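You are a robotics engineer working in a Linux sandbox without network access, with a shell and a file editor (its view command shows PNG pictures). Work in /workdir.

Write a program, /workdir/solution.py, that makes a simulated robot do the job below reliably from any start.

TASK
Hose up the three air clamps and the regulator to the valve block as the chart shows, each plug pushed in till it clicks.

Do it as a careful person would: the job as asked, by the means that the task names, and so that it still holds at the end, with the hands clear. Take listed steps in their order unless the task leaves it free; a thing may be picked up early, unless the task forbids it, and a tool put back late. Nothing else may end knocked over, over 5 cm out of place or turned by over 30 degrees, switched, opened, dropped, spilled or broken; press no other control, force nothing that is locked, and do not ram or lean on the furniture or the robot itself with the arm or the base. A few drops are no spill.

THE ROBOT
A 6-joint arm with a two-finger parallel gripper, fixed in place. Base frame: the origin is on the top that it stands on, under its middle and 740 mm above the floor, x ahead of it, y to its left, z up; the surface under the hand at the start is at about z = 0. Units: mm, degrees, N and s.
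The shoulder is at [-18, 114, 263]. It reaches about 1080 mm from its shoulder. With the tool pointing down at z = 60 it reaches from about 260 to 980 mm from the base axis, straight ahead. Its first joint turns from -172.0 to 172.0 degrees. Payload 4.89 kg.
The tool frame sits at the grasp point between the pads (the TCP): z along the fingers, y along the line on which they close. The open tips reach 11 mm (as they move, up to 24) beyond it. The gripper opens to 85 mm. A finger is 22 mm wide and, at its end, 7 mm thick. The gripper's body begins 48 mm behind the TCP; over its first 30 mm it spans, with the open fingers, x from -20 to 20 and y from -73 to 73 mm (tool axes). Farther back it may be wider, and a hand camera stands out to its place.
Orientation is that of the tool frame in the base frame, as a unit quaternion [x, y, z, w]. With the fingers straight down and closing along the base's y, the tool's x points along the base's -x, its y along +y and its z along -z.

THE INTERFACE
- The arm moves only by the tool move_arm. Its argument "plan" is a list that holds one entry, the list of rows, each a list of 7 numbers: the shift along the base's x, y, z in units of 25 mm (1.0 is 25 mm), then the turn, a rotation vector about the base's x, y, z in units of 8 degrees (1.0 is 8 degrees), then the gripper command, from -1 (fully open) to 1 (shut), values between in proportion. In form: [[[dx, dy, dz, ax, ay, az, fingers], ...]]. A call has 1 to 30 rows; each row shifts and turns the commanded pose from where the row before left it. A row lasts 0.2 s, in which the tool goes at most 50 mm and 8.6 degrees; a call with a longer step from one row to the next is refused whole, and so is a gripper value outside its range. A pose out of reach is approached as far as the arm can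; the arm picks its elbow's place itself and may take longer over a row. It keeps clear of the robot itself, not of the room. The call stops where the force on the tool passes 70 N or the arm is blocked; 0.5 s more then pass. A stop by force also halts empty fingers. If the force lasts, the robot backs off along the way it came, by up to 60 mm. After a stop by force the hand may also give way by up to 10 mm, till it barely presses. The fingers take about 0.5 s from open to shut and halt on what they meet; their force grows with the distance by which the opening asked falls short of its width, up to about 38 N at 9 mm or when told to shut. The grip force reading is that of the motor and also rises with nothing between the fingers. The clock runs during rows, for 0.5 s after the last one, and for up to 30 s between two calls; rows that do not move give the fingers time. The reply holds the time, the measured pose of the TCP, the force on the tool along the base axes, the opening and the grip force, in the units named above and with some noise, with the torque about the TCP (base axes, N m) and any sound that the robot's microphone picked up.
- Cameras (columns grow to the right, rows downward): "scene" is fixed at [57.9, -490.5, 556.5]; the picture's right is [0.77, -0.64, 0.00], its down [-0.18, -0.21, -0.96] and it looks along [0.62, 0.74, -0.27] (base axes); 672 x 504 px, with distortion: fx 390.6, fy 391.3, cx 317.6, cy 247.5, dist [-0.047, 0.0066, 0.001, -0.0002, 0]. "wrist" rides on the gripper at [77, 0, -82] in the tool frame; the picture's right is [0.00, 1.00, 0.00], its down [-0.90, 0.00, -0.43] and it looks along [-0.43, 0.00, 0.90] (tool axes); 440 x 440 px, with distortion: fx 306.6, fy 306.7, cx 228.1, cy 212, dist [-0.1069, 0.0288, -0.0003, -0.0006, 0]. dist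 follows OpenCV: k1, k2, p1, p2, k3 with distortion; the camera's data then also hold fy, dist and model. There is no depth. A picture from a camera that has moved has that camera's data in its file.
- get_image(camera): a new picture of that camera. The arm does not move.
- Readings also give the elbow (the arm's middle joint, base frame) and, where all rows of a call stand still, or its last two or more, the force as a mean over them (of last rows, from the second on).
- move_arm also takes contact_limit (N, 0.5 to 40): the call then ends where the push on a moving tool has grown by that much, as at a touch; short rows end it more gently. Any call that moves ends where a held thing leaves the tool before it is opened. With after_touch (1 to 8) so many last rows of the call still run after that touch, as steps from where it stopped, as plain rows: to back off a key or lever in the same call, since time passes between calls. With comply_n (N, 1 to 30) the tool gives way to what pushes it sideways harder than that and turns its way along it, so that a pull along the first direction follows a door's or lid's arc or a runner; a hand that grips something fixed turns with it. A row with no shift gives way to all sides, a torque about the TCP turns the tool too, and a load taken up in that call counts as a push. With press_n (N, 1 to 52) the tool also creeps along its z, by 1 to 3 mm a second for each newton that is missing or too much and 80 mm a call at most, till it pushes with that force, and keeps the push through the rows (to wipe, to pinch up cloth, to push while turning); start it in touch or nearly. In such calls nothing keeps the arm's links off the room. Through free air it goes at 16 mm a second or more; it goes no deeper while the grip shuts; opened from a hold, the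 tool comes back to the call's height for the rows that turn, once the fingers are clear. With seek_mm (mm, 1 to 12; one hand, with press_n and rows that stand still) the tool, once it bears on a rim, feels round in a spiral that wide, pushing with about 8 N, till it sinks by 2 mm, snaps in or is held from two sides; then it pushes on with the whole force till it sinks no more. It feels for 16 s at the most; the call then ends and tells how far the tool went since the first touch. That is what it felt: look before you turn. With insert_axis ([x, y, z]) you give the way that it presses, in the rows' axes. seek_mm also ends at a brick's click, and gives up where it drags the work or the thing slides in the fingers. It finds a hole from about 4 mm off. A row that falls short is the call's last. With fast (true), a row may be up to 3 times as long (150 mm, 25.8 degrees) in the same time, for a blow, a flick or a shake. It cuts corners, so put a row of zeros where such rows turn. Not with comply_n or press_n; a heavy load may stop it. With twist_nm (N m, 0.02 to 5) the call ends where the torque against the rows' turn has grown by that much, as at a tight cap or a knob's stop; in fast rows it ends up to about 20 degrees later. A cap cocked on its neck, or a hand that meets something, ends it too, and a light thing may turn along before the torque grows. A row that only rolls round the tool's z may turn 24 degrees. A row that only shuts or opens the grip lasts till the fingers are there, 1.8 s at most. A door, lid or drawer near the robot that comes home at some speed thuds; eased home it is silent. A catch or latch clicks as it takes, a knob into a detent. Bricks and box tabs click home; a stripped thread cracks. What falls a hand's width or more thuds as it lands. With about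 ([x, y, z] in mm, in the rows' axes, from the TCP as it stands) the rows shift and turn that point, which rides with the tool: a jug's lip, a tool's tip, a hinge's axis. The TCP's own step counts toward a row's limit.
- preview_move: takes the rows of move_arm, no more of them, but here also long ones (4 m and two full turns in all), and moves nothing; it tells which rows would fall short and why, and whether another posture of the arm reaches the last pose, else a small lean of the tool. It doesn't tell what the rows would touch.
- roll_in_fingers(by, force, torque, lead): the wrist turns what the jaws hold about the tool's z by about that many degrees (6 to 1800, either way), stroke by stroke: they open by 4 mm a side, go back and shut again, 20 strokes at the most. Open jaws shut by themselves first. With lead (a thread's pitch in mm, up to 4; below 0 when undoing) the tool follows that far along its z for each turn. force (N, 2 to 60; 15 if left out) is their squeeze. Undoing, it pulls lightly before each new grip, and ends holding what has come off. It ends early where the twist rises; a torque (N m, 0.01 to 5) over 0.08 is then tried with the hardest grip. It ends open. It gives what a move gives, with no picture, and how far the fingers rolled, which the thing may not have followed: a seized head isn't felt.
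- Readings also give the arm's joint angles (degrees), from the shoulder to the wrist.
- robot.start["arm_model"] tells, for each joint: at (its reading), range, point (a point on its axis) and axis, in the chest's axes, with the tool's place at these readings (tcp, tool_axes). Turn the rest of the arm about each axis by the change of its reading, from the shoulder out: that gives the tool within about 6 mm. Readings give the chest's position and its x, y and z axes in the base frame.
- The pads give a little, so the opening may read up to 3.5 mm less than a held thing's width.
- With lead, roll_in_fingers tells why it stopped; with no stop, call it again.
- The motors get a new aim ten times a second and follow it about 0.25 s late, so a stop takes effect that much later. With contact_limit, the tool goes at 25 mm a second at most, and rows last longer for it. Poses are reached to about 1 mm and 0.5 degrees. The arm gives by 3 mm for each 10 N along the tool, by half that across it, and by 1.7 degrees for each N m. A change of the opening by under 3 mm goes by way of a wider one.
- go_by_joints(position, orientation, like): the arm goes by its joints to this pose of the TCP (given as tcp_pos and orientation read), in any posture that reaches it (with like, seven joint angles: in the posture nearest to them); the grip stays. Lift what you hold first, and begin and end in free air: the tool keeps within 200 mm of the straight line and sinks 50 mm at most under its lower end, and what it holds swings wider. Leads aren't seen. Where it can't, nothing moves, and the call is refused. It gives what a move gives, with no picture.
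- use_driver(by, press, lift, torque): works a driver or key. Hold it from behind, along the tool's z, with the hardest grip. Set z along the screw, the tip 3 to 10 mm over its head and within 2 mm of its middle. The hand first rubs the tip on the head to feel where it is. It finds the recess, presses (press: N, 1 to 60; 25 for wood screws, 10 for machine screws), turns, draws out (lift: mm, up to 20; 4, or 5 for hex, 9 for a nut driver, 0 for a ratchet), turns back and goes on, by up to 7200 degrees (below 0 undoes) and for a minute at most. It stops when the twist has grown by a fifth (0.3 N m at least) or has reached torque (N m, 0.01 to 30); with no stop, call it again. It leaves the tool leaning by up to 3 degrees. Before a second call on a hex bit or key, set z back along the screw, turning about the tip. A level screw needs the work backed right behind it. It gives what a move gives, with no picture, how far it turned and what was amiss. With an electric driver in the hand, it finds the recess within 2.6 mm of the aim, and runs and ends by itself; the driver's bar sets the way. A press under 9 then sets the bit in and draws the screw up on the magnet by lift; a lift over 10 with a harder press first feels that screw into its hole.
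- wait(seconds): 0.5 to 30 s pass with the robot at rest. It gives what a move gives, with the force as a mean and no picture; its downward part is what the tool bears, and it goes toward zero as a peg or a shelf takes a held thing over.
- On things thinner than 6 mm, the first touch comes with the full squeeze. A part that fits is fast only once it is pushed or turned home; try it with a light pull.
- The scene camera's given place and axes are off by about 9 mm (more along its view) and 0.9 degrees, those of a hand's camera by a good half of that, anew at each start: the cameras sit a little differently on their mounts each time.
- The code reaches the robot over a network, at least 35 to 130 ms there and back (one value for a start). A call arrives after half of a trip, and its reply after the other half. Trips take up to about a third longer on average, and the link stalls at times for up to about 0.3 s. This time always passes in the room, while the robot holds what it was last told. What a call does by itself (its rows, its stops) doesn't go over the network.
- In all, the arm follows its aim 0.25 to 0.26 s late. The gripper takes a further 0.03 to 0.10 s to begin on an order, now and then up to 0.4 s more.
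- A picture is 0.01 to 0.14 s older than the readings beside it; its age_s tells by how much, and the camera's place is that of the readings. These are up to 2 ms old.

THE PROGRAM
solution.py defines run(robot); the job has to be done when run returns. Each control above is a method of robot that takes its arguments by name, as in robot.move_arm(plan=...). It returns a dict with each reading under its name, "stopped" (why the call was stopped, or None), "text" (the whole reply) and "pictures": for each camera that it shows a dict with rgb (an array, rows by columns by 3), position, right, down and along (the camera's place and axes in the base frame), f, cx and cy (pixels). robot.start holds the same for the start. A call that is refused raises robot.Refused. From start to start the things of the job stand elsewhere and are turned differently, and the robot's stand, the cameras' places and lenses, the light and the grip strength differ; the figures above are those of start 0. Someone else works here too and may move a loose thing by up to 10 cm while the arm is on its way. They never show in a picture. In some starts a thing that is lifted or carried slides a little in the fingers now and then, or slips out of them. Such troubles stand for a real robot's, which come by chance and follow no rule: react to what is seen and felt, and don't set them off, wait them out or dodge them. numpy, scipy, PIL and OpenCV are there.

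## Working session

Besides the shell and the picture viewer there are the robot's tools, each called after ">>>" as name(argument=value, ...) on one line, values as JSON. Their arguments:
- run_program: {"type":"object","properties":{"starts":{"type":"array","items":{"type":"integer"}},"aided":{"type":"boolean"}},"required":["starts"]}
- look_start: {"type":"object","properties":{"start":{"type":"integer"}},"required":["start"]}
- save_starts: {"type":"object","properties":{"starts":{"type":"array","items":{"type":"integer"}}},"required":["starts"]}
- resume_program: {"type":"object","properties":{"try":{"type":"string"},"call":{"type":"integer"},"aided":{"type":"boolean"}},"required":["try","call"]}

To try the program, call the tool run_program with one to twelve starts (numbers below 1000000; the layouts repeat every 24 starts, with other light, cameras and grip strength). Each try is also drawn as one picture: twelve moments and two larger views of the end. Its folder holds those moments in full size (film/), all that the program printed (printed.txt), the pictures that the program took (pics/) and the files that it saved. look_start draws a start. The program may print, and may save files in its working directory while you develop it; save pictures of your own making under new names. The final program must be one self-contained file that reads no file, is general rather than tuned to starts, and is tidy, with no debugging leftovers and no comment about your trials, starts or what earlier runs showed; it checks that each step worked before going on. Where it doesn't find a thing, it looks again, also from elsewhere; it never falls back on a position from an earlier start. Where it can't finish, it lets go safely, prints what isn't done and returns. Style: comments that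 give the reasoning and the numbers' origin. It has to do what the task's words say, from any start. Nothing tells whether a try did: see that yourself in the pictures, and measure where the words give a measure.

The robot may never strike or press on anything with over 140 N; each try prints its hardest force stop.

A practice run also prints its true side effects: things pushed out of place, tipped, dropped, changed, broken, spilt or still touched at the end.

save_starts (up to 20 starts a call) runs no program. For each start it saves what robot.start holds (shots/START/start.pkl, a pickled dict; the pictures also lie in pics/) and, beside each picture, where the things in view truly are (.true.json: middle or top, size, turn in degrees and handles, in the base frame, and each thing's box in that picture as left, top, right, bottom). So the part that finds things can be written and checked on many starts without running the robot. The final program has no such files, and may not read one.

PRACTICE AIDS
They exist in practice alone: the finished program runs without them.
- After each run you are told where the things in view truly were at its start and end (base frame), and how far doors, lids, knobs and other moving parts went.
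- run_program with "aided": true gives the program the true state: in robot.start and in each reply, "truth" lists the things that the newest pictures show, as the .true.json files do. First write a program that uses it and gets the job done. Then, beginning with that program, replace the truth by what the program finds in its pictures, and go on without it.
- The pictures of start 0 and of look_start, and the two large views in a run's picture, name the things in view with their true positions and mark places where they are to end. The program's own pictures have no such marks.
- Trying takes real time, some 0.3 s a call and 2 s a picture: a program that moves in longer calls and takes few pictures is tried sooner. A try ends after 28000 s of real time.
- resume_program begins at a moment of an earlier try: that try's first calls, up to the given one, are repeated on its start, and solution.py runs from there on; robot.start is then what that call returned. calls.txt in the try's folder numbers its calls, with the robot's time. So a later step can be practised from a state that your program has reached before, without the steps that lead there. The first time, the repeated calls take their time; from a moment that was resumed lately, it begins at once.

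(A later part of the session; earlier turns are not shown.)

>>> run_program(starts=[569,574,576,577,578,579,580,581,582,583,584,585])

```text
start 569: the program ran to its end; ended at 1757 s after 989 calls; force stops 1, the hardest at 70 N; side effects: none; picture: runs/046_start569/film.png
truly, at the start (base frame, mm): red air hose middle [215.0, -255.0, 4.0]; red hose plug middle [186.0, -129.0, 8.0], turned 2.0 degrees; red hose plug middle [233.0, -128.0, 8.0], turned 2.0 degrees; blue air hose middle [366.0, -330.0, 4.0]; blue hose plug middle [325.0, -208.0, 8.0], turned 8.0 degrees; blue hose plug middle [372.0, -202.0, 8.0], turned 8.0 degrees; yellow air hose middle [449.0, -282.0, 4.0]; yellow hose plug middle [441.0, -153.0, 8.0], turned -7.0 degrees; yellow hose plug middle [487.0, -158.0, 8.0], turned -7.0 degrees; blue air hose middle [576.0, -244.0, 4.0]; blue hose plug middle [554.0, -117.0, 8.0], turned 0.0 degrees; blue hose plug middle [601.0, -117.0, 8.0], turned 0.0 degrees; yellow air hose middle [752.0, -259.0, 19.0]; yellow hose plug middle [667.0, -166.0, 9.0], turned -122.0 degrees; yellow hose plug middle [690.0, -151.0, 8.0], turned -150.0 degrees; blue air hose middle [814.0, -297.0, 19.0]
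truly, at the end (base frame, mm): red air hose middle [349.0, -188.0, 39.0]; red hose plug middle [255.0, -69.0, 50.0], turned 1.0 degrees; red hose plug middle [442.0, -69.0, 50.0], turned 0.0 degrees; blue air hose middle [445.0, -185.0, 38.0]; blue hose plug middle [337.0, -69.0, 50.0], turned 1.0 degrees; blue hose plug middle [550.0, -70.0, 50.0], turned 0.0 degrees; yellow air hose middle [480.0, -184.0, 35.0]; yellow hose plug middle [373.0, -69.0, 50.0], turned 1.0 degrees; yellow hose plug middle [586.0, -69.0, 50.0], turned -1.0 degrees; blue air hose middle [602.0, -179.0, 31.0]; blue hose plug middle [479.0, -69.0, 50.0], turned 2.0 degrees; blue hose plug middle [727.0, -70.0, 50.0], turned -1.0 degrees; yellow air hose middle [641.0, -158.0, 37.0]; yellow hose plug middle [763.0, -69.0, 50.0], turned 180.0 degrees; yellow hose plug middle [515.0, -69.0, 50.0], turned -178.0 degrees; blue air hose middle [678.0, -187.0, 35.0]
Not done: 3A to WHITE CLOSE

start 574: the program ran to its end; ended at 1270 s after 718 calls; force stops 0; side effects: none; picture: runs/046_start574/film.png
truly, at the start (base frame, mm): red air hose middle [176.0, -308.0, 4.0]; red hose plug middle [200.0, -181.0, 8.0], turned -21.0 degrees; red hose plug middle [244.0, -199.0, 8.0], turned -21.0 degrees; blue air hose middle [328.0, -309.0, 4.0]; blue hose plug middle [311.0, -181.0, 8.0], turned -3.0 degrees; blue hose plug middle [358.0, -184.0, 8.0], turned -3.0 degrees; yellow air hose middle [466.0, -280.0, 4.0]; yellow hose plug middle [410.0, -164.0, 8.0], turned 15.0 degrees; yellow hose plug middle [456.0, -152.0, 8.0], turned 15.0 degrees; blue air hose middle [563.0, -259.0, 6.0]; blue hose plug middle [540.0, -130.0, 8.0], turned 0.0 degrees; blue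 hose plug middle [598.0, -135.0, 8.0], turned -5.0 degrees; yellow air hose middle [578.0, -291.0, 9.0]; yellow hose plug middle [643.0, -183.0, 9.0], turned -40.0 degrees; yellow hose plug middle [671.0, -202.0, 9.0], turned -38.0 degrees; blue air hose middle [833.0, -312.0, 9.0]
truly, at the end (base frame, mm): red air hose middle [349.0, -188.0, 41.0]; red hose plug middle [255.0, -69.0, 50.0], turned 0.0 degrees; red hose plug middle [442.0, -69.0, 50.0], turned -1.0 degrees; blue air hose middle [445.0, -185.0, 39.0]; blue hose plug middle [337.0, -69.0, 50.0], turned 1.0 degrees; blue hose plug middle [550.0, -69.0, 50.0], turned -1.0 degrees; yellow air hose middle [480.0, -184.0, 36.0]; yellow hose plug middle [373.0, -69.0, 50.0], turned 1.0 degrees; yellow hose plug middle [586.0, -69.0, 50.0], turned 0.0 degrees; blue air hose middle [609.0, -176.0, 30.0]; blue hose plug middle [478.0, -69.0, 50.0], turned 1.0 degrees; yellow air hose middle [630.0, -177.0, 32.0]; yellow hose plug middle [514.0, -69.0, 50.0], turned 0.0 degrees; blue air hose middle [723.0, -183.0, 36.0]; blue hose plug middle [622.0, -69.0, 50.0], turned -179.0 degrees; yellow air hose middle [759.0, -184.0, 31.0]
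All 7 hoses are connected as the chart shows, and every plug has clicked.

start 576: the program ran to its end; ended at 1371 s after 756 calls; force stops 0; side effects: none; picture: runs/046_start576/film.png
truly, at the start (base frame, mm): red air hose middle [437.0, 128.0, 4.0]; red hose plug middle [318.0, 179.0, 8.0], turned 56.0 degrees; red hose plug middle [344.0, 218.0, 8.0], turned 56.0 degrees; blue air hose middle [408.0, 267.0, 4.0]; blue hose plug middle [279.0, 277.0, 8.0], turned 75.0 degrees; blue hose plug middle [292.0, 323.0, 8.0], turned 75.0 degrees; yellow air hose middle [425.0, 596.0, 17.0]; yellow hose plug middle [382.0, 477.0, 10.0], turned -16.0 degrees; yellow hose plug middle [357.0, 493.0, 10.0], turned -39.0 degrees; blue air hose middle [402.0, 470.0, 4.0]; blue hose plug middle [286.0, 528.0, 8.0], turned 54.0 degrees; blue hose plug middle [314.0, 563.0, 8.0], turned 54.0 degrees; yellow air hose middle [404.0, 667.0, 4.0]; yellow hose plug middle [286.0, 619.0, 8.0], turned 101.0 degrees; yellow hose plug middle [274.0, 664.0, 8.0], turned 101.0 degrees; blue air hose middle [468.0, 678.0, 10.0]
truly, at the end (base frame, mm): red air hose middle [338.0, 349.0, 37.0]; red hose plug middle [219.0, 255.0, 50.0], turned 91.0 degrees; red hose plug middle [219.0, 442.0, 50.0], turned 90.0 degrees; blue air hose middle [332.0, 456.0, 34.0]; blue hose plug middle [219.0, 337.0, 50.0], turned 91.0 degrees; blue hose plug middle [219.0, 550.0, 50.0], turned 90.0 degrees; yellow air hose middle [331.0, 471.0, 33.0]; yellow hose plug middle [219.0, 586.0, 50.0], turned -91.0 degrees; yellow hose plug middle [219.0, 373.0, 50.0], turned -90.0 degrees; blue air hose middle [329.0, 603.0, 35.0]; blue hose plug middle [220.0, 478.0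, 50.0], turned 91.0 degrees; blue hose plug middle [219.0, 726.0, 50.0], turned 89.0 degrees; yellow air hose middle [329.0, 638.0, 33.0]; yellow hose plug middle [219.0, 514.0, 50.0], turned 91.0 degrees; blue air hose middle [336.0, 722.0, 36.0]; blue hose plug middle [219.0, 622.0, 50.0], turned -89.0 degrees
All 7 hoses are connected as the chart shows, and every plug has clicked.

start 577: the program ran to its end; ended at 1406 s after 763 calls; force stops 0; side effects: none; picture: runs/046_start577/film.png
truly, at the start (base frame, mm): red air hose middle [264.0, -391.0, 4.0]; red hose plug middle [226.0, -267.0, 8.0], turned 6.0 degrees; red hose plug middle [273.0, -262.0, 8.0], turned 6.0 degrees; blue air hose middle [408.0, -378.0, 6.0]; blue hose plug middle [340.0, -271.0, 8.0], turned 22.0 degrees; blue hose plug middle [363.0, -260.0, 8.0], turned 31.0 degrees; yellow air hose middle [450.0, -351.0, 6.0]; yellow hose plug middle [448.0, -223.0, 8.0], turned -9.0 degrees; yellow hose plug middle [491.0, -229.0, 8.0], turned -9.0 degrees; blue air hose middle [573.0, -294.0, 4.0]; blue hose plug middle [544.0, -168.0, 8.0], turned 2.0 degrees; blue hose plug middle [591.0, -166.0, 8.0], turned 2.0 degrees; yellow air hose middle [635.0, -332.0, 6.0]; yellow hose plug middle [634.0, -201.0, 8.0], turned -8.0 degrees; yellow hose plug middle [659.0, -210.0, 8.0], turned 2.0 degrees; blue air hose middle [702.0, -300.0, 6.0]
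truly, at the end (base frame, mm): red air hose middle [349.0, -238.0, 38.0]; red hose plug middle [255.0, -119.0, 50.0], turned 0.0 degrees; red hose plug middle [442.0, -119.0, 50.0], turned 0.0 degrees; blue air hose middle [445.0, -234.0, 36.0]; blue hose plug middle [337.0, -119.0, 50.0], turned 1.0 degrees; blue hose plug middle [550.0, -119.0, 50.0], turned 0.0 degrees; yellow air hose middle [476.0, -235.0, 33.0]; yellow hose plug middle [373.0, -119.0, 50.0], turned 1.0 degrees; yellow hose plug middle [586.0, -119.0, 50.0], turned -1.0 degrees; blue air hose middle [601.0, -227.0, 30.0]; blue hose plug middle [478.0, -119.0, 50.0], turned 1.0 degrees; blue hose plug middle [727.0, -120.0, 50.0], turned -1.0 degrees; yellow air hose middle [634.0, -224.0, 26.0]; yellow hose plug middle [514.0, -119.0, 50.0], turned 1.0 degrees; yellow hose plug middle [763.0, -119.0, 50.0], turned 0.0 degrees; blue air hose middle [723.0, -234.0, 27.0]
All 7 hoses are connected as the chart shows, and every plug has clicked.

start 578: the program ran to its end; ended at 1495 s after 852 calls; force stops 0; side effects: none; picture: runs/046_start578/film.png
truly, at the start (base frame, mm): red air hose middle [234.0, -376.0, 10.0]; red hose plug middle [266.0, -254.0, 8.0], turned 168.0 degrees; red hose plug middle [316.0, -282.0, 8.0], turned 136.0 degrees; blue air hose middle [306.0, -338.0, 4.0]; blue hose plug middle [324.0, -210.0, 8.0], turned -20.0 degrees; blue hose plug middle [370.0, -225.0, 8.0], turned -18.0 degrees; yellow air hose middle [492.0, -368.0, 4.0]; yellow hose plug middle [446.0, -247.0, 8.0], turned 10.0 degrees; yellow hose plug middle [493.0, -239.0, 8.0], turned 10.0 degrees; blue air hose middle [579.0, -324.0, 4.0]; blue hose plug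 middle [548.0, -200.0, 8.0], turned 4.0 degrees; blue hose plug middle [595.0, -196.0, 8.0], turned 3.0 degrees; yellow air hose middle [654.0, -357.0, 4.0]; yellow hose plug middle [636.0, -228.0, 8.0], turned -3.0 degrees; yellow hose plug middle [684.0, -233.0, 8.0], turned -2.0 degrees; blue air hose middle [838.0, -344.0, 4.0]
truly, at the end (base frame, mm): red air hose middle [349.0, -239.0, 49.0]; red hose plug middle [442.0, -119.0, 50.0], turned 180.0 degrees; red hose plug middle [255.0, -119.0, 50.0], turned -179.0 degrees; blue air hose middle [454.0, -233.0, 31.0]; blue hose plug middle [338.0, -119.0, 50.0], turned 1.0 degrees; blue hose plug middle [550.0, -119.0, 50.0], turned 0.0 degrees; yellow air hose middle [480.0, -230.0, 45.0]; yellow hose plug middle [373.0, -120.0, 50.0], turned 1.0 degrees; yellow hose plug middle [586.0, -119.0, 50.0], turned -1.0 degrees; blue air hose middle [602.0, -227.0, 30.0]; blue hose plug middle [478.0, -119.0, 50.0], turned 1.0 degrees; blue hose plug middle [727.0, -119.0, 50.0], turned -1.0 degrees; yellow air hose middle [635.0, -228.0, 31.0]; yellow hose plug middle [514.0, -119.0, 50.0], turned 1.0 degrees; yellow hose plug middle [763.0, -119.0, 50.0], turned -1.0 degrees; blue air hose middle [723.0, -235.0, 33.0]
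All 7 hoses are connected as the chart shows, and every plug has clicked.

start 579: the simulator could not run this start; take another

start 580: the program ran to its end; ended at 1193 s after 661 calls; force stops 0; side effects: none; picture: runs/046_start580/film.png
truly, at the start (base frame, mm): red air hose middle [523.0, 272.0, 6.0]; red hose plug middle [418.0, 179.0, 8.0], turned 120.0 degrees; red hose plug middle [389.0, 309.0, 8.0], turned 87.0 degrees; blue air hose middle [410.0, 306.0, 4.0]; blue hose plug middle [279.0, 292.0, 8.0], turned 86.0 degrees; blue hose plug middle [288.0, 341.0, 8.0], turned 88.0 degrees; yellow air hose middle [386.0, 435.0, 4.0]; yellow hose plug middle [258.0, 442.0, 8.0], turned 76.0 degrees; yellow hose plug middle [269.0, 487.0, 8.0], turned 76.0 degrees; blue air hose middle [407.0, 642.0, 6.0]; blue hose plug middle [312.0, 555.0, 8.0], turned 123.0 degrees; blue hose plug middle [293.0, 586.0, 8.0], turned 125.0 degrees; yellow air hose middle [419.0, 689.0, 6.0]; yellow hose plug middle [292.0, 668.0, 8.0], turned 90.0 degrees; yellow hose plug middle [293.0, 708.0, 8.0], turned 92.0 degrees; blue air hose middle [392.0, 803.0, 4.0]
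truly, at the end (base frame, mm): red air hose middle [336.0, 363.0, 51.0]; red hose plug middle [218.0, 255.0, 50.0], turned 91.0 degrees; red hose plug middle [218.0, 442.0, 50.0], turned 90.0 degrees; blue air hose middle [334.0, 444.0, 38.0]; blue hose plug middle [218.0, 337.0, 50.0], turned 91.0 degrees; blue hose plug middle [218.0, 550.0, 50.0], turned 89.0 degrees; yellow air hose middle [327.0, 479.0, 42.0]; yellow hose plug middle [219.0, 373.0, 50.0], turned 90.0 degrees; yellow hose plug middle [218.0, 586.0, 50.0], turned 89.0 degrees; blue air hose middle [327.0, 602.0, 30.0]; blue hose plug middle [219.0, 478.0, 50.0], turned 91.0 degrees; blue hose plug middle [219.0, 726.0, 50.0], turned 89.0 degrees; yellow air hose middle [327.0, 636.0, 31.0]; yellow hose plug middle [218.0, 514.0, 50.0], turned 91.0 degrees; yellow hose plug middle [219.0, 762.0, 50.0], turned 88.0 degrees; blue air hose middle [335.0, 724.0, 36.0]
All 7 hoses are connected as the chart shows, and every plug has clicked.

start 581: the program ran to its end; ended at 1051 s after 597 calls; force stops 0; side effects: none; picture: runs/046_start581/film.png
truly, at the start (base frame, mm): red air hose middle [372.0, 136.0, 4.0]; red hose plug middle [248.0, 172.0, 8.0], turned 64.0 degrees; red hose plug middle [269.0, 214.0, 8.0], turned 64.0 degrees; blue air hose middle [423.0, 345.0, 4.0]; blue hose plug middle [300.0, 303.0, 8.0], turned 98.0 degrees; blue hose plug middle [294.0, 350.0, 8.0], turned 98.0 degrees; yellow air hose middle [458.0, 439.0, 4.0]; yellow hose plug middle [329.0, 448.0, 8.0], turned 75.0 degrees; yellow hose plug middle [341.0, 494.0, 8.0], turned 75.0 degrees; blue air hose middle [387.0, 543.0, 4.0]; blue hose plug middle [262.0, 512.0, 8.0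], turned 93.0 degrees; blue hose plug middle [259.0, 559.0, 8.0], turned 93.0 degrees; yellow air hose middle [417.0, 632.0, 4.0]; yellow hose plug middle [289.0, 645.0, 8.0], turned 74.0 degrees; yellow hose plug middle [302.0, 690.0, 8.0], turned 74.0 degrees; blue air hose middle [401.0, 749.0, 4.0]
truly, at the end (base frame, mm): red air hose middle [338.0, 349.0, 38.0]; red hose plug middle [219.0, 256.0, 50.0], turned 90.0 degrees; red hose plug middle [219.0, 443.0, 50.0], turned 89.0 degrees; blue air hose middle [335.0, 446.0, 34.0]; blue hose plug middle [220.0, 338.0, 50.0], turned 90.0 degrees; blue hose plug middle [219.0, 551.0, 50.0], turned 89.0 degrees; yellow air hose middle [334.0, 481.0, 33.0]; yellow hose plug middle [219.0, 374.0, 50.0], turned 91.0 degrees; yellow hose plug middle [219.0, 587.0, 50.0], turned 89.0 degrees; blue air hose middle [328.0, 602.0, 31.0]; blue hose plug middle [219.0, 479.0, 50.0], turned 91.0 degrees; blue hose plug middle [219.0, 727.0, 50.0], turned 89.0 degrees; yellow air hose middle [327.0, 636.0, 27.0]; yellow hose plug middle [219.0, 515.0, 50.0], turned 91.0 degrees; yellow hose plug middle [220.0, 763.0, 50.0], turned 89.0 degrees; blue air hose middle [336.0, 725.0, 36.0]
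All 7 hoses are connected as the chart shows, and every plug has clicked.

start 582: the program ran to its end; ended at 1006 s after 570 calls; force stops 0; side effects: none; picture: runs/046_start582/film.png
truly, at the start (base frame, mm): red air hose middle [195.0, -299.0, 4.0]; red hose plug middle [158.0, -176.0, 8.0], turned 6.0 degrees; red hose plug middle [204.0, -171.0, 8.0], turned 6.0 degrees; blue air hose middle [334.0, -353.0, 4.0]; blue hose plug middle [334.0, -224.0, 8.0], turned -10.0 degrees; blue hose plug middle [380.0, -232.0, 8.0], turned -10.0 degrees; yellow air hose middle [471.0, -336.0, 4.0]; yellow hose plug middle [430.0, -214.0, 8.0], turned 8.0 degrees; yellow hose plug middle [476.0, -207.0, 8.0], turned 8.0 degrees; blue air hose middle [591.0, -310.0, 7.0]; blue hose plug middle [540.0, -190.0, 8.0], turned 14.0 degrees; blue hose plug middle [584.0, -183.0, 8.0], turned 14.0 degrees; yellow air hose middle [654.0, -344.0, 6.0]; yellow hose plug middle [654.0, -217.0, 8.0], turned -12.0 degrees; yellow hose plug middle [703.0, -223.0, 8.0], turned -12.0 degrees; blue air hose middle [796.0, -364.0, 4.0]
truly, at the end (base frame, mm): red air hose middle [349.0, -238.0, 40.0]; red hose plug middle [255.0, -119.0, 50.0], turned 1.0 degrees; red hose plug middle [442.0, -119.0, 50.0], turned 0.0 degrees; blue air hose middle [445.0, -235.0, 37.0]; blue hose plug middle [337.0, -119.0, 50.0], turned 1.0 degrees; blue hose plug middle [550.0, -119.0, 50.0], turned 0.0 degrees; yellow air hose middle [479.0, -234.0, 35.0]; yellow hose plug middle [373.0, -119.0, 50.0], turned 1.0 degrees; yellow hose plug middle [586.0, -119.0, 50.0], turned -1.0 degrees; blue air hose middle [602.0, -228.0, 33.0]; blue hose plug middle [478.0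, -119.0, 50.0], turned 1.0 degrees; yellow air hose middle [639.0, -228.0, 32.0]; yellow hose plug middle [514.0, -119.0, 50.0], turned 1.0 degrees; blue air hose middle [724.0, -236.0, 36.0]; blue hose plug middle [622.0, -119.0, 50.0], turned 1.0 degrees; yellow air hose middle [759.0, -236.0, 38.0]
All 7 hoses are connected as the chart shows, and every plug has clicked.

start 583: the program ran to its end; ended at 2393 s after 1310 calls; force stops 0; side effects: none; picture: runs/046_start583/film.png
truly, at the start (base frame, mm): red air hose middle [490.0, 213.0, 4.0]; red hose plug middle [362.0, 200.0, 8.0], turned 85.0 degrees; red hose plug middle [366.0, 247.0, 8.0], turned 85.0 degrees; blue air hose middle [392.0, 314.0, 4.0]; blue hose plug middle [263.0, 306.0, 8.0], turned 83.0 degrees; blue hose plug middle [269.0, 353.0, 8.0], turned 83.0 degrees; yellow air hose middle [417.0, 427.0, 4.0]; yellow hose plug middle [288.0, 421.0, 8.0], turned 82.0 degrees; yellow hose plug middle [295.0, 468.0, 8.0], turned 82.0 degrees; blue air hose middle [414.0, 487.0, 7.0]; blue hose plug middle [291.0, 495.0, 9.0], turned -87.0 degrees; blue hose plug middle [298.0, 536.0, 8.0], turned -118.0 degrees; yellow air hose middle [408.0, 594.0, 4.0]; yellow hose plug middle [284.0, 624.0, 8.0], turned 66.0 degrees; yellow hose plug middle [296.0, 660.0, 8.0], turned 68.0 degrees; blue air hose middle [440.0, 759.0, 7.0]
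truly, at the end (base frame, mm): red air hose middle [338.0, 349.0, 40.0]; red hose plug middle [219.0, 255.0, 50.0], turned 91.0 degrees; red hose plug middle [219.0, 442.0, 50.0], turned 90.0 degrees; blue air hose middle [335.0, 445.0, 39.0]; blue hose plug middle [219.0, 337.0, 50.0], turned 91.0 degrees; blue hose plug middle [219.0, 550.0, 50.0], turned 89.0 degrees; yellow air hose middle [334.0, 483.0, 37.0]; yellow hose plug middle [219.0, 373.0, 50.0], turned 91.0 degrees; yellow hose plug middle [219.0, 586.0, 50.0], turned 89.0 degrees; blue air hose middle [330.0, 605.0, 39.0]; blue hose plug middle [219.0, 726.0, 50.0], turned -91.0 degrees; blue hose plug middle [219.0, 478.0, 50.0], turned -89.0 degrees; yellow air hose middle [329.0, 634.0, 35.0]; yellow hose plug middle [219.0, 514.0, 50.0], turned 91.0 degrees; yellow hose plug middle [220.0, 762.0, 50.0], turned 88.0 degrees; blue air hose middle [330.0, 715.0, 30.0]
Not done: 3B to WHITE OPEN

start 584: the program ran to its end; ended at 1451 s after 788 calls; force stops 0; side effects: none; picture: runs/046_start584/film.png
truly, at the start (base frame, mm): red air hose middle [460.0, 193.0, 4.0]; red hose plug middle [337.0, 153.0, 8.0], turned 97.0 degrees; red hose plug middle [331.0, 199.0, 8.0], turned 98.0 degrees; blue air hose middle [395.0, 349.0, 5.0]; blue hose plug middle [302.0, 260.0, 8.0], turned 123.0 degrees; blue hose plug middle [275.0, 300.0, 8.0], turned 122.0 degrees; yellow air hose middle [433.0, 344.0, 13.0]; yellow hose plug middle [308.0, 357.0, 8.0], turned -92.0 degrees; yellow hose plug middle [317.0, 391.0, 8.0], turned -114.0 degrees; blue air hose middle [394.0, 445.0, 6.0]; blue hose plug middle [271.0, 483.0, 8.0], turned 63.0 degrees; blue hose plug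 middle [291.0, 521.0, 8.0], turned 64.0 degrees; yellow air hose middle [462.0, 553.0, 4.0]; yellow hose plug middle [334.0, 565.0, 8.0], turned 74.0 degrees; yellow hose plug middle [347.0, 610.0, 8.0], turned 74.0 degrees; blue air hose middle [395.0, 689.0, 4.0]
truly, at the end (base frame, mm): red air hose middle [339.0, 300.0, 47.0]; red hose plug middle [219.0, 205.0, 50.0], turned 91.0 degrees; red hose plug middle [219.0, 392.0, 50.0], turned 90.0 degrees; blue air hose middle [334.0, 397.0, 40.0]; blue hose plug middle [219.0, 287.0, 50.0], turned 91.0 degrees; blue hose plug middle [219.0, 500.0, 50.0], turned 89.0 degrees; yellow air hose middle [336.0, 432.0, 44.0]; yellow hose plug middle [220.0, 536.0, 50.0], turned -91.0 degrees; yellow hose plug middle [219.0, 323.0, 50.0], turned -88.0 degrees; blue air hose middle [329.0, 552.0, 33.0]; blue hose plug middle [219.0, 428.0, 50.0], turned 91.0 degrees; blue hose plug middle [219.0, 677.0, 50.0], turned 89.0 degrees; yellow air hose middle [329.0, 588.0, 35.0]; yellow hose plug middle [219.0, 464.0, 50.0], turned 91.0 degrees; yellow hose plug middle [219.0, 713.0, 50.0], turned 89.0 degrees; blue air hose middle [336.0, 674.0, 37.0]
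All 7 hoses are connected as the chart shows, and every plug has clicked.

start 585: the program ran to its end; ended at 1084 s after 591 calls; force stops 0; side effects: none; picture: runs/046_start585/film.png
truly, at the start (base frame, mm): red air hose middle [323.0, 106.0, 4.0]; red hose plug middle [195.0, 117.0, 8.0], turned 75.0 degrees; red hose plug middle [207.0, 162.0, 8.0], turned 75.0 degrees; blue air hose middle [364.0, 203.0, 4.0]; blue hose plug middle [241.0, 243.0, 8.0], turned 62.0 degrees; blue hose plug middle [263.0, 284.0, 8.0], turned 62.0 degrees; yellow air hose middle [348.0, 389.0, 4.0]; yellow hose plug middle [230.0, 337.0, 8.0], turned 103.0 degrees; yellow hose plug middle [219.0, 382.0, 8.0], turned 103.0 degrees; blue air hose middle [385.0, 492.0, 4.0]; blue hose plug middle [256.0, 484.0, 8.0], turned 83.0 degrees; blue hose plug middle [262.0, 530.0, 8.0], turned 83.0 degrees; yellow air hose middle [363.0, 599.0, 4.0]; yellow hose plug middle [237.0, 573.0, 8.0], turned 91.0 degrees; yellow hose plug middle [236.0, 620.0, 8.0], turned 91.0 degrees; blue air hose middle [409.0, 688.0, 4.0]
truly, at the end (base frame, mm): red air hose middle [286.0, 300.0, 37.0]; red hose plug middle [167.0, 206.0, 50.0], turned 91.0 degrees; red hose plug middle [167.0, 392.0, 50.0], turned 89.0 degrees; blue air hose middle [282.0, 396.0, 36.0]; blue hose plug middle [167.0, 288.0, 50.0], turned 91.0 degrees; blue hose plug middle [167.0, 500.0, 50.0], turned 89.0 degrees; yellow air hose middle [281.0, 432.0, 33.0]; yellow hose plug middle [167.0, 324.0, 50.0], turned 91.0 degrees; yellow hose plug middle [167.0, 536.0, 50.0], turned 89.0 degrees; blue air hose middle [275.0, 553.0, 32.0]; blue hose plug middle [167.0, 429.0, 50.0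], turned 91.0 degrees; blue hose plug middle [166.0, 677.0, 50.0], turned 89.0 degrees; yellow air hose middle [276.0, 587.0, 33.0]; yellow hose plug middle [167.0, 465.0, 50.0], turned 91.0 degrees; yellow hose plug middle [167.0, 713.0, 50.0], turned 89.0 degrees; blue air hose middle [279.0, 683.0, 32.0]
All 7 hoses are connected as the chart shows, and every plug has clicked.
```

```bash
cd /workdir; cmp solution.py dev/bak/solution_046.py && echo same; wc solution.py; ls; ls -d */046* 2>/dev/null | head -20
```

```text
same
  1913  13667 105541 solution.py
dev
pics
runs
shots
solution.py
start0
runs/046_start569
runs/046_start574
runs/046_start576
runs/046_start577
runs/046_start578
runs/046_start580
runs/046_start581
runs/046_start582
runs/046_start583
runs/046_start584
runs/046_start585
```

>>> run_program(starts=[603])

```text
start 603: the program ran to its end; ended at 1336 s after 733 calls; force stops 0; side effects: none; picture: runs/047_start603/film.png
truly, at the start (base frame, mm): red air hose middle [385.0, 217.0, 4.0]; red hose plug middle [258.0, 191.0, 8.0], turned 91.0 degrees; red hose plug middle [258.0, 238.0, 8.0], turned 91.0 degrees; blue air hose middle [393.0, 390.0, 20.0]; blue hose plug middle [289.0, 316.0, 9.0], turned 107.0 degrees; blue hose plug middle [275.0, 344.0, 8.0], turned 116.0 degrees; yellow air hose middle [400.0, 426.0, 12.0]; yellow hose plug middle [275.0, 434.0, 9.0], turned -87.0 degrees; yellow hose plug middle [279.0, 457.0, 10.0], turned -111.0 degrees; blue air hose middle [388.0, 542.0, 4.0]; blue hose plug middle [267.0, 499.0, 8.0], turned 99.0 degrees; blue hose plug middle [259.0, 545.0, 8.0], turned 99.0 degrees; yellow air hose middle [453.0, 672.0, 8.0]; yellow hose plug middle [333.0, 623.0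, 8.0], turned 103.0 degrees; yellow hose plug middle [328.0, 656.0, 8.0], turned 108.0 degrees; blue air hose middle [436.0, 683.0, 7.0]
truly, at the end (base frame, mm): red air hose middle [339.0, 349.0, 41.0]; red hose plug middle [219.0, 255.0, 50.0], turned 90.0 degrees; red hose plug middle [219.0, 442.0, 50.0], turned 90.0 degrees; blue air hose middle [335.0, 441.0, 38.0]; blue hose plug middle [219.0, 337.0, 50.0], turned 90.0 degrees; blue hose plug middle [219.0, 550.0, 50.0], turned 89.0 degrees; yellow air hose middle [334.0, 479.0, 36.0]; yellow hose plug middle [219.0, 585.0, 50.0], turned -91.0 degrees; yellow hose plug middle [219.0, 373.0, 50.0], turned -89.0 degrees; blue air hose middle [329.0, 603.0, 35.0]; blue hose plug middle [219.0, 478.0, 50.0], turned 91.0 degrees; blue hose plug middle [219.0, 727.0, 50.0], turned 89.0 degrees; yellow air hose middle [328.0, 639.0, 33.0]; yellow hose plug middle [219.0, 514.0, 50.0], turned 91.0 degrees; yellow hose plug middle [219.0, 763.0, 50.0], turned 89.0 degrees; blue air hose middle [336.0, 723.0, 43.0]
All 7 hoses are connected as the chart shows, and every plug has clicked.
```

View /workdir/runs/047_start603/film.png

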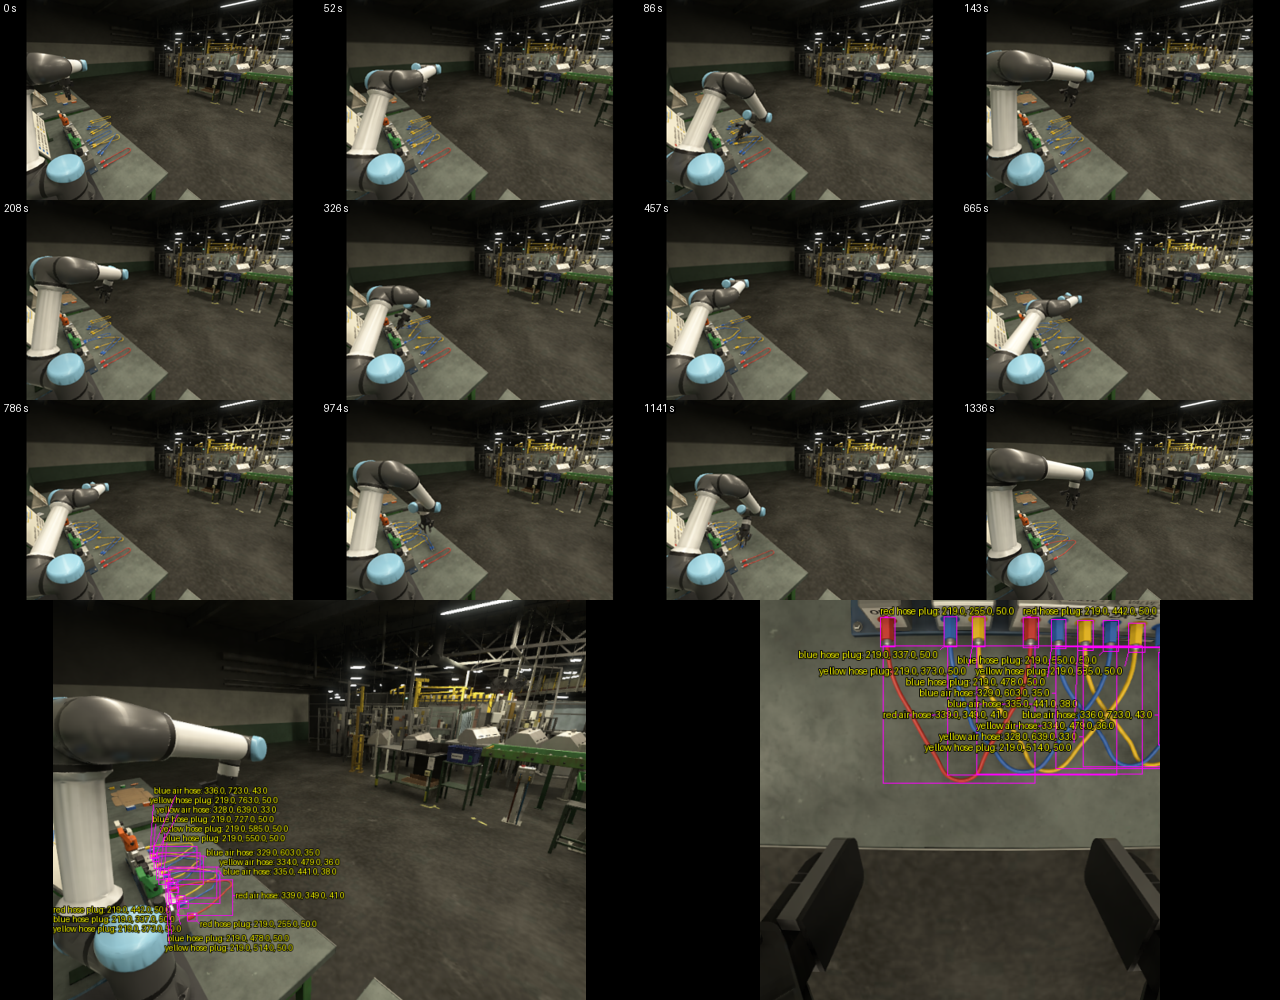

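```bash
cd /workdir; for s in 569 583; do cat runs/046_start$s/printed.txt; ls runs/046_start$s/pics | tail -4; ls runs/046_start$s/film; done; cat dev/pick.py
```

```text
Not done: 3A to WHITE CLOSE
996_wrist.json
996_wrist.png
998_wrist.json
998_wrist.png
00_0s.png
01_51s.png
02_104s.png
03_170s.png
04_270s.png
05_422s.png
06_583s.png
07_764s.png
08_949s.png
09_1184s.png
10_1464s.png
11_1757s.png
Not done: 3B to WHITE OPEN
989_wrist.json
989_wrist.png
999_wrist.json
999_wrist.png
00_0s.png
01_53s.png
02_139s.png
03_223s.png
04_345s.png
05_535s.png
06_815s.png
07_1006s.png
08_1238s.png
09_1526s.png
10_2088s.png
11_2393s.png
import sys, cv2, numpy as np
run, out, size = sys.argv[1], sys.argv[2], int(sys.argv[3])
ims = []
for k in sys.argv[4:]:
    im = cv2.imread(f'/workdir/runs/{run}/pics/{int(k):03d}_wrist.png')[:320, 40:400]
    im = cv2.resize(im, (size, size * 320 // 360), interpolation=cv2.INTER_AREA)
    cv2.putText(im, k, (2, 14), 0, 0.5, (0, 255, 0), 1); ims.append(im)
cols = 1540 // size
while len(ims) % cols: ims.append(np.zeros_like(ims[0]))
cv2.imwrite(out, np.vstack([np.hstack(ims[i:i + cols]) for i in range(0, len(ims), cols)]))
```

View /workdir/runs/046_start583/film.png

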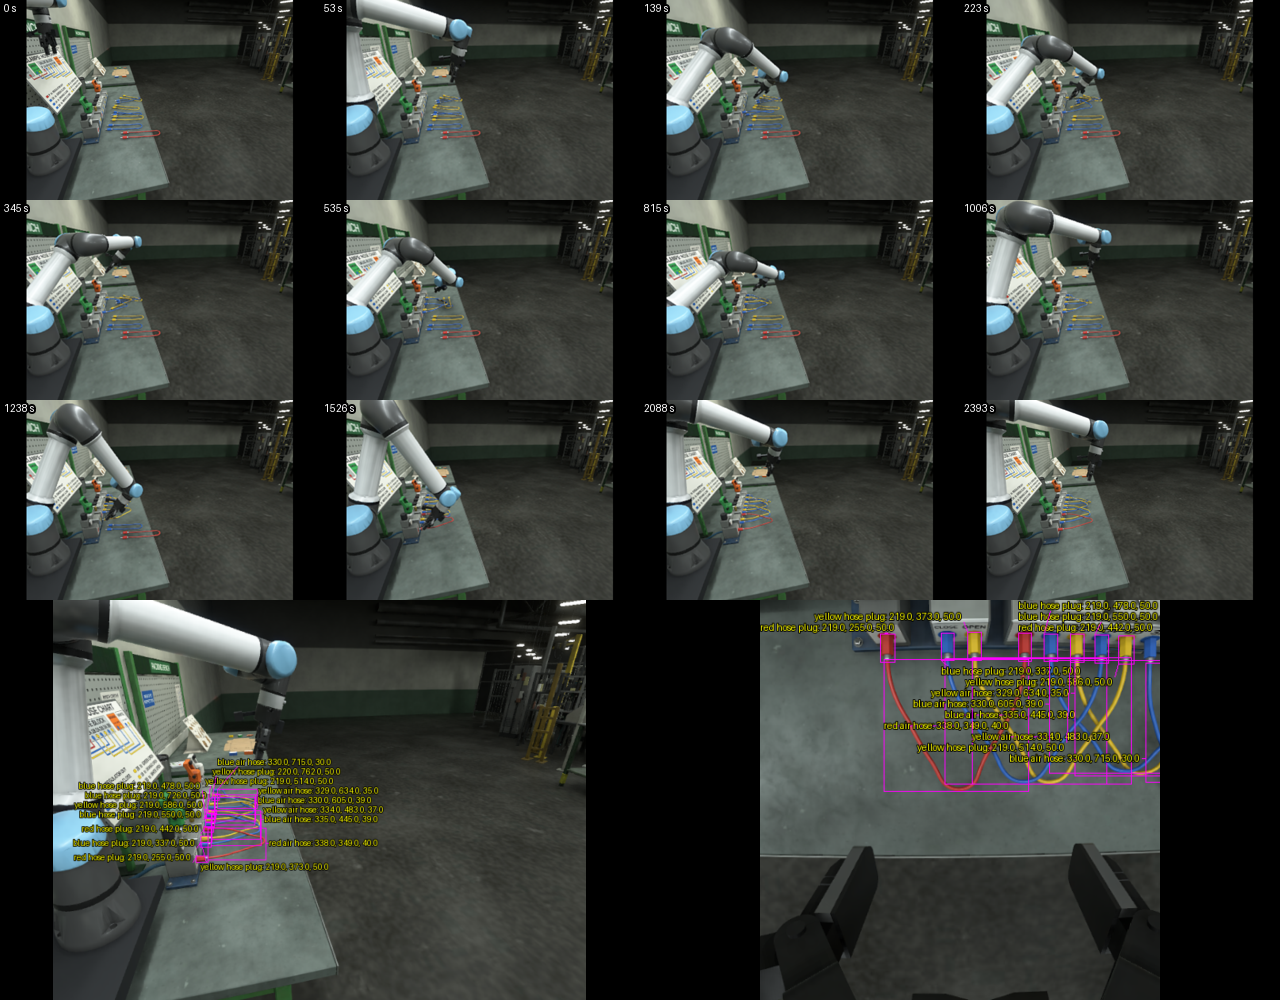

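View /workdir/runs/046_start569/film.png

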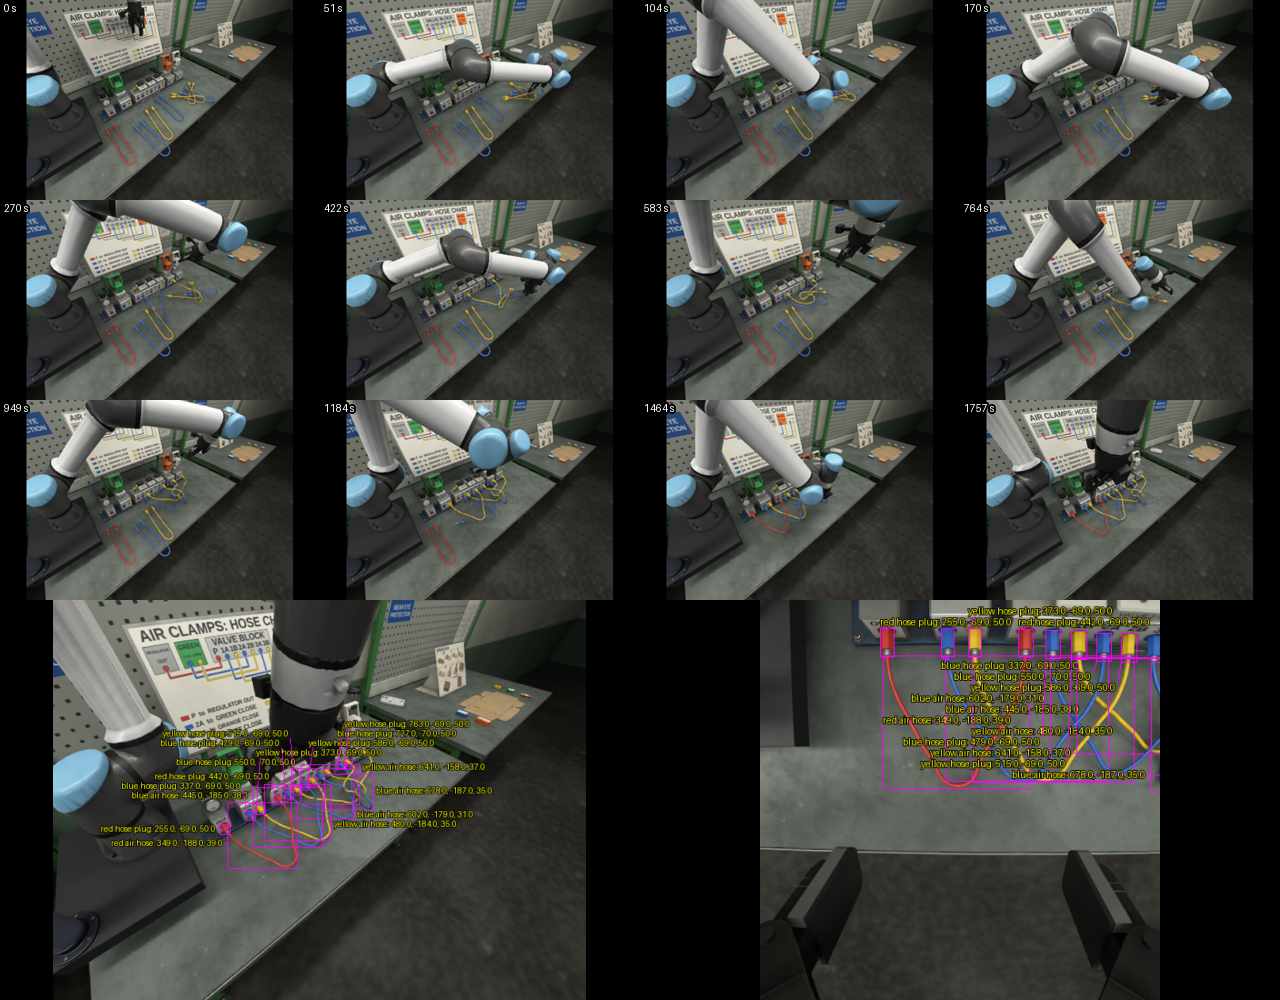

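```bash
cd /workdir; cat > /tmp/last.py <<'E'
import sys, glob, cv2, numpy as np, os
rows=[]
for run in sys.argv[2:]:
    fs=sorted(glob.glob(f'/workdir/runs/{run}/pics/*_wrist.png'), key=lambda f:int(os.path.basename(f).split('_')[0]))[-8:]
    ims=[]
    for f in fs:
        im=cv2.resize(cv2.imread(f)[:300],(385,262),interpolation=cv2.INTER_AREA)
        cv2.putText(im,run[-3:]+' '+os.path.basename(f).split('_')[0],(2,255),0,0.5,(0,255,0),1); ims.append(im)
    rows+= [np.hstack(ims[:4]),np.hstack(ims[4:])]
cv2.imwrite(sys.argv[1],np.vstack(rows))
E
python3 /tmp/last.py /tmp/a.png 046_start583 046_start569; python3 /tmp/last.py /tmp/b.png 047_start603; grep -n -i "force\|stop" runs/046_start569/calls.txt | head; tail -3 runs/046_start569/calls.txt | cut -c1-200; for r in runs/046_* runs/047_*; do echo $r $(grep -c -i click $r/calls.txt); done
```

```text
987 1755.8 s get_image
988 1757.4 s move_arm
989 1757.5 s get_image
runs/046_start569 0
runs/046_start574 0
runs/046_start576 0
runs/046_start577 0
runs/046_start578 0
runs/046_start580 0
runs/046_start581 0
runs/046_start582 0
runs/046_start583 0
runs/046_start584 0
runs/046_start585 0
runs/047_start603 0
```

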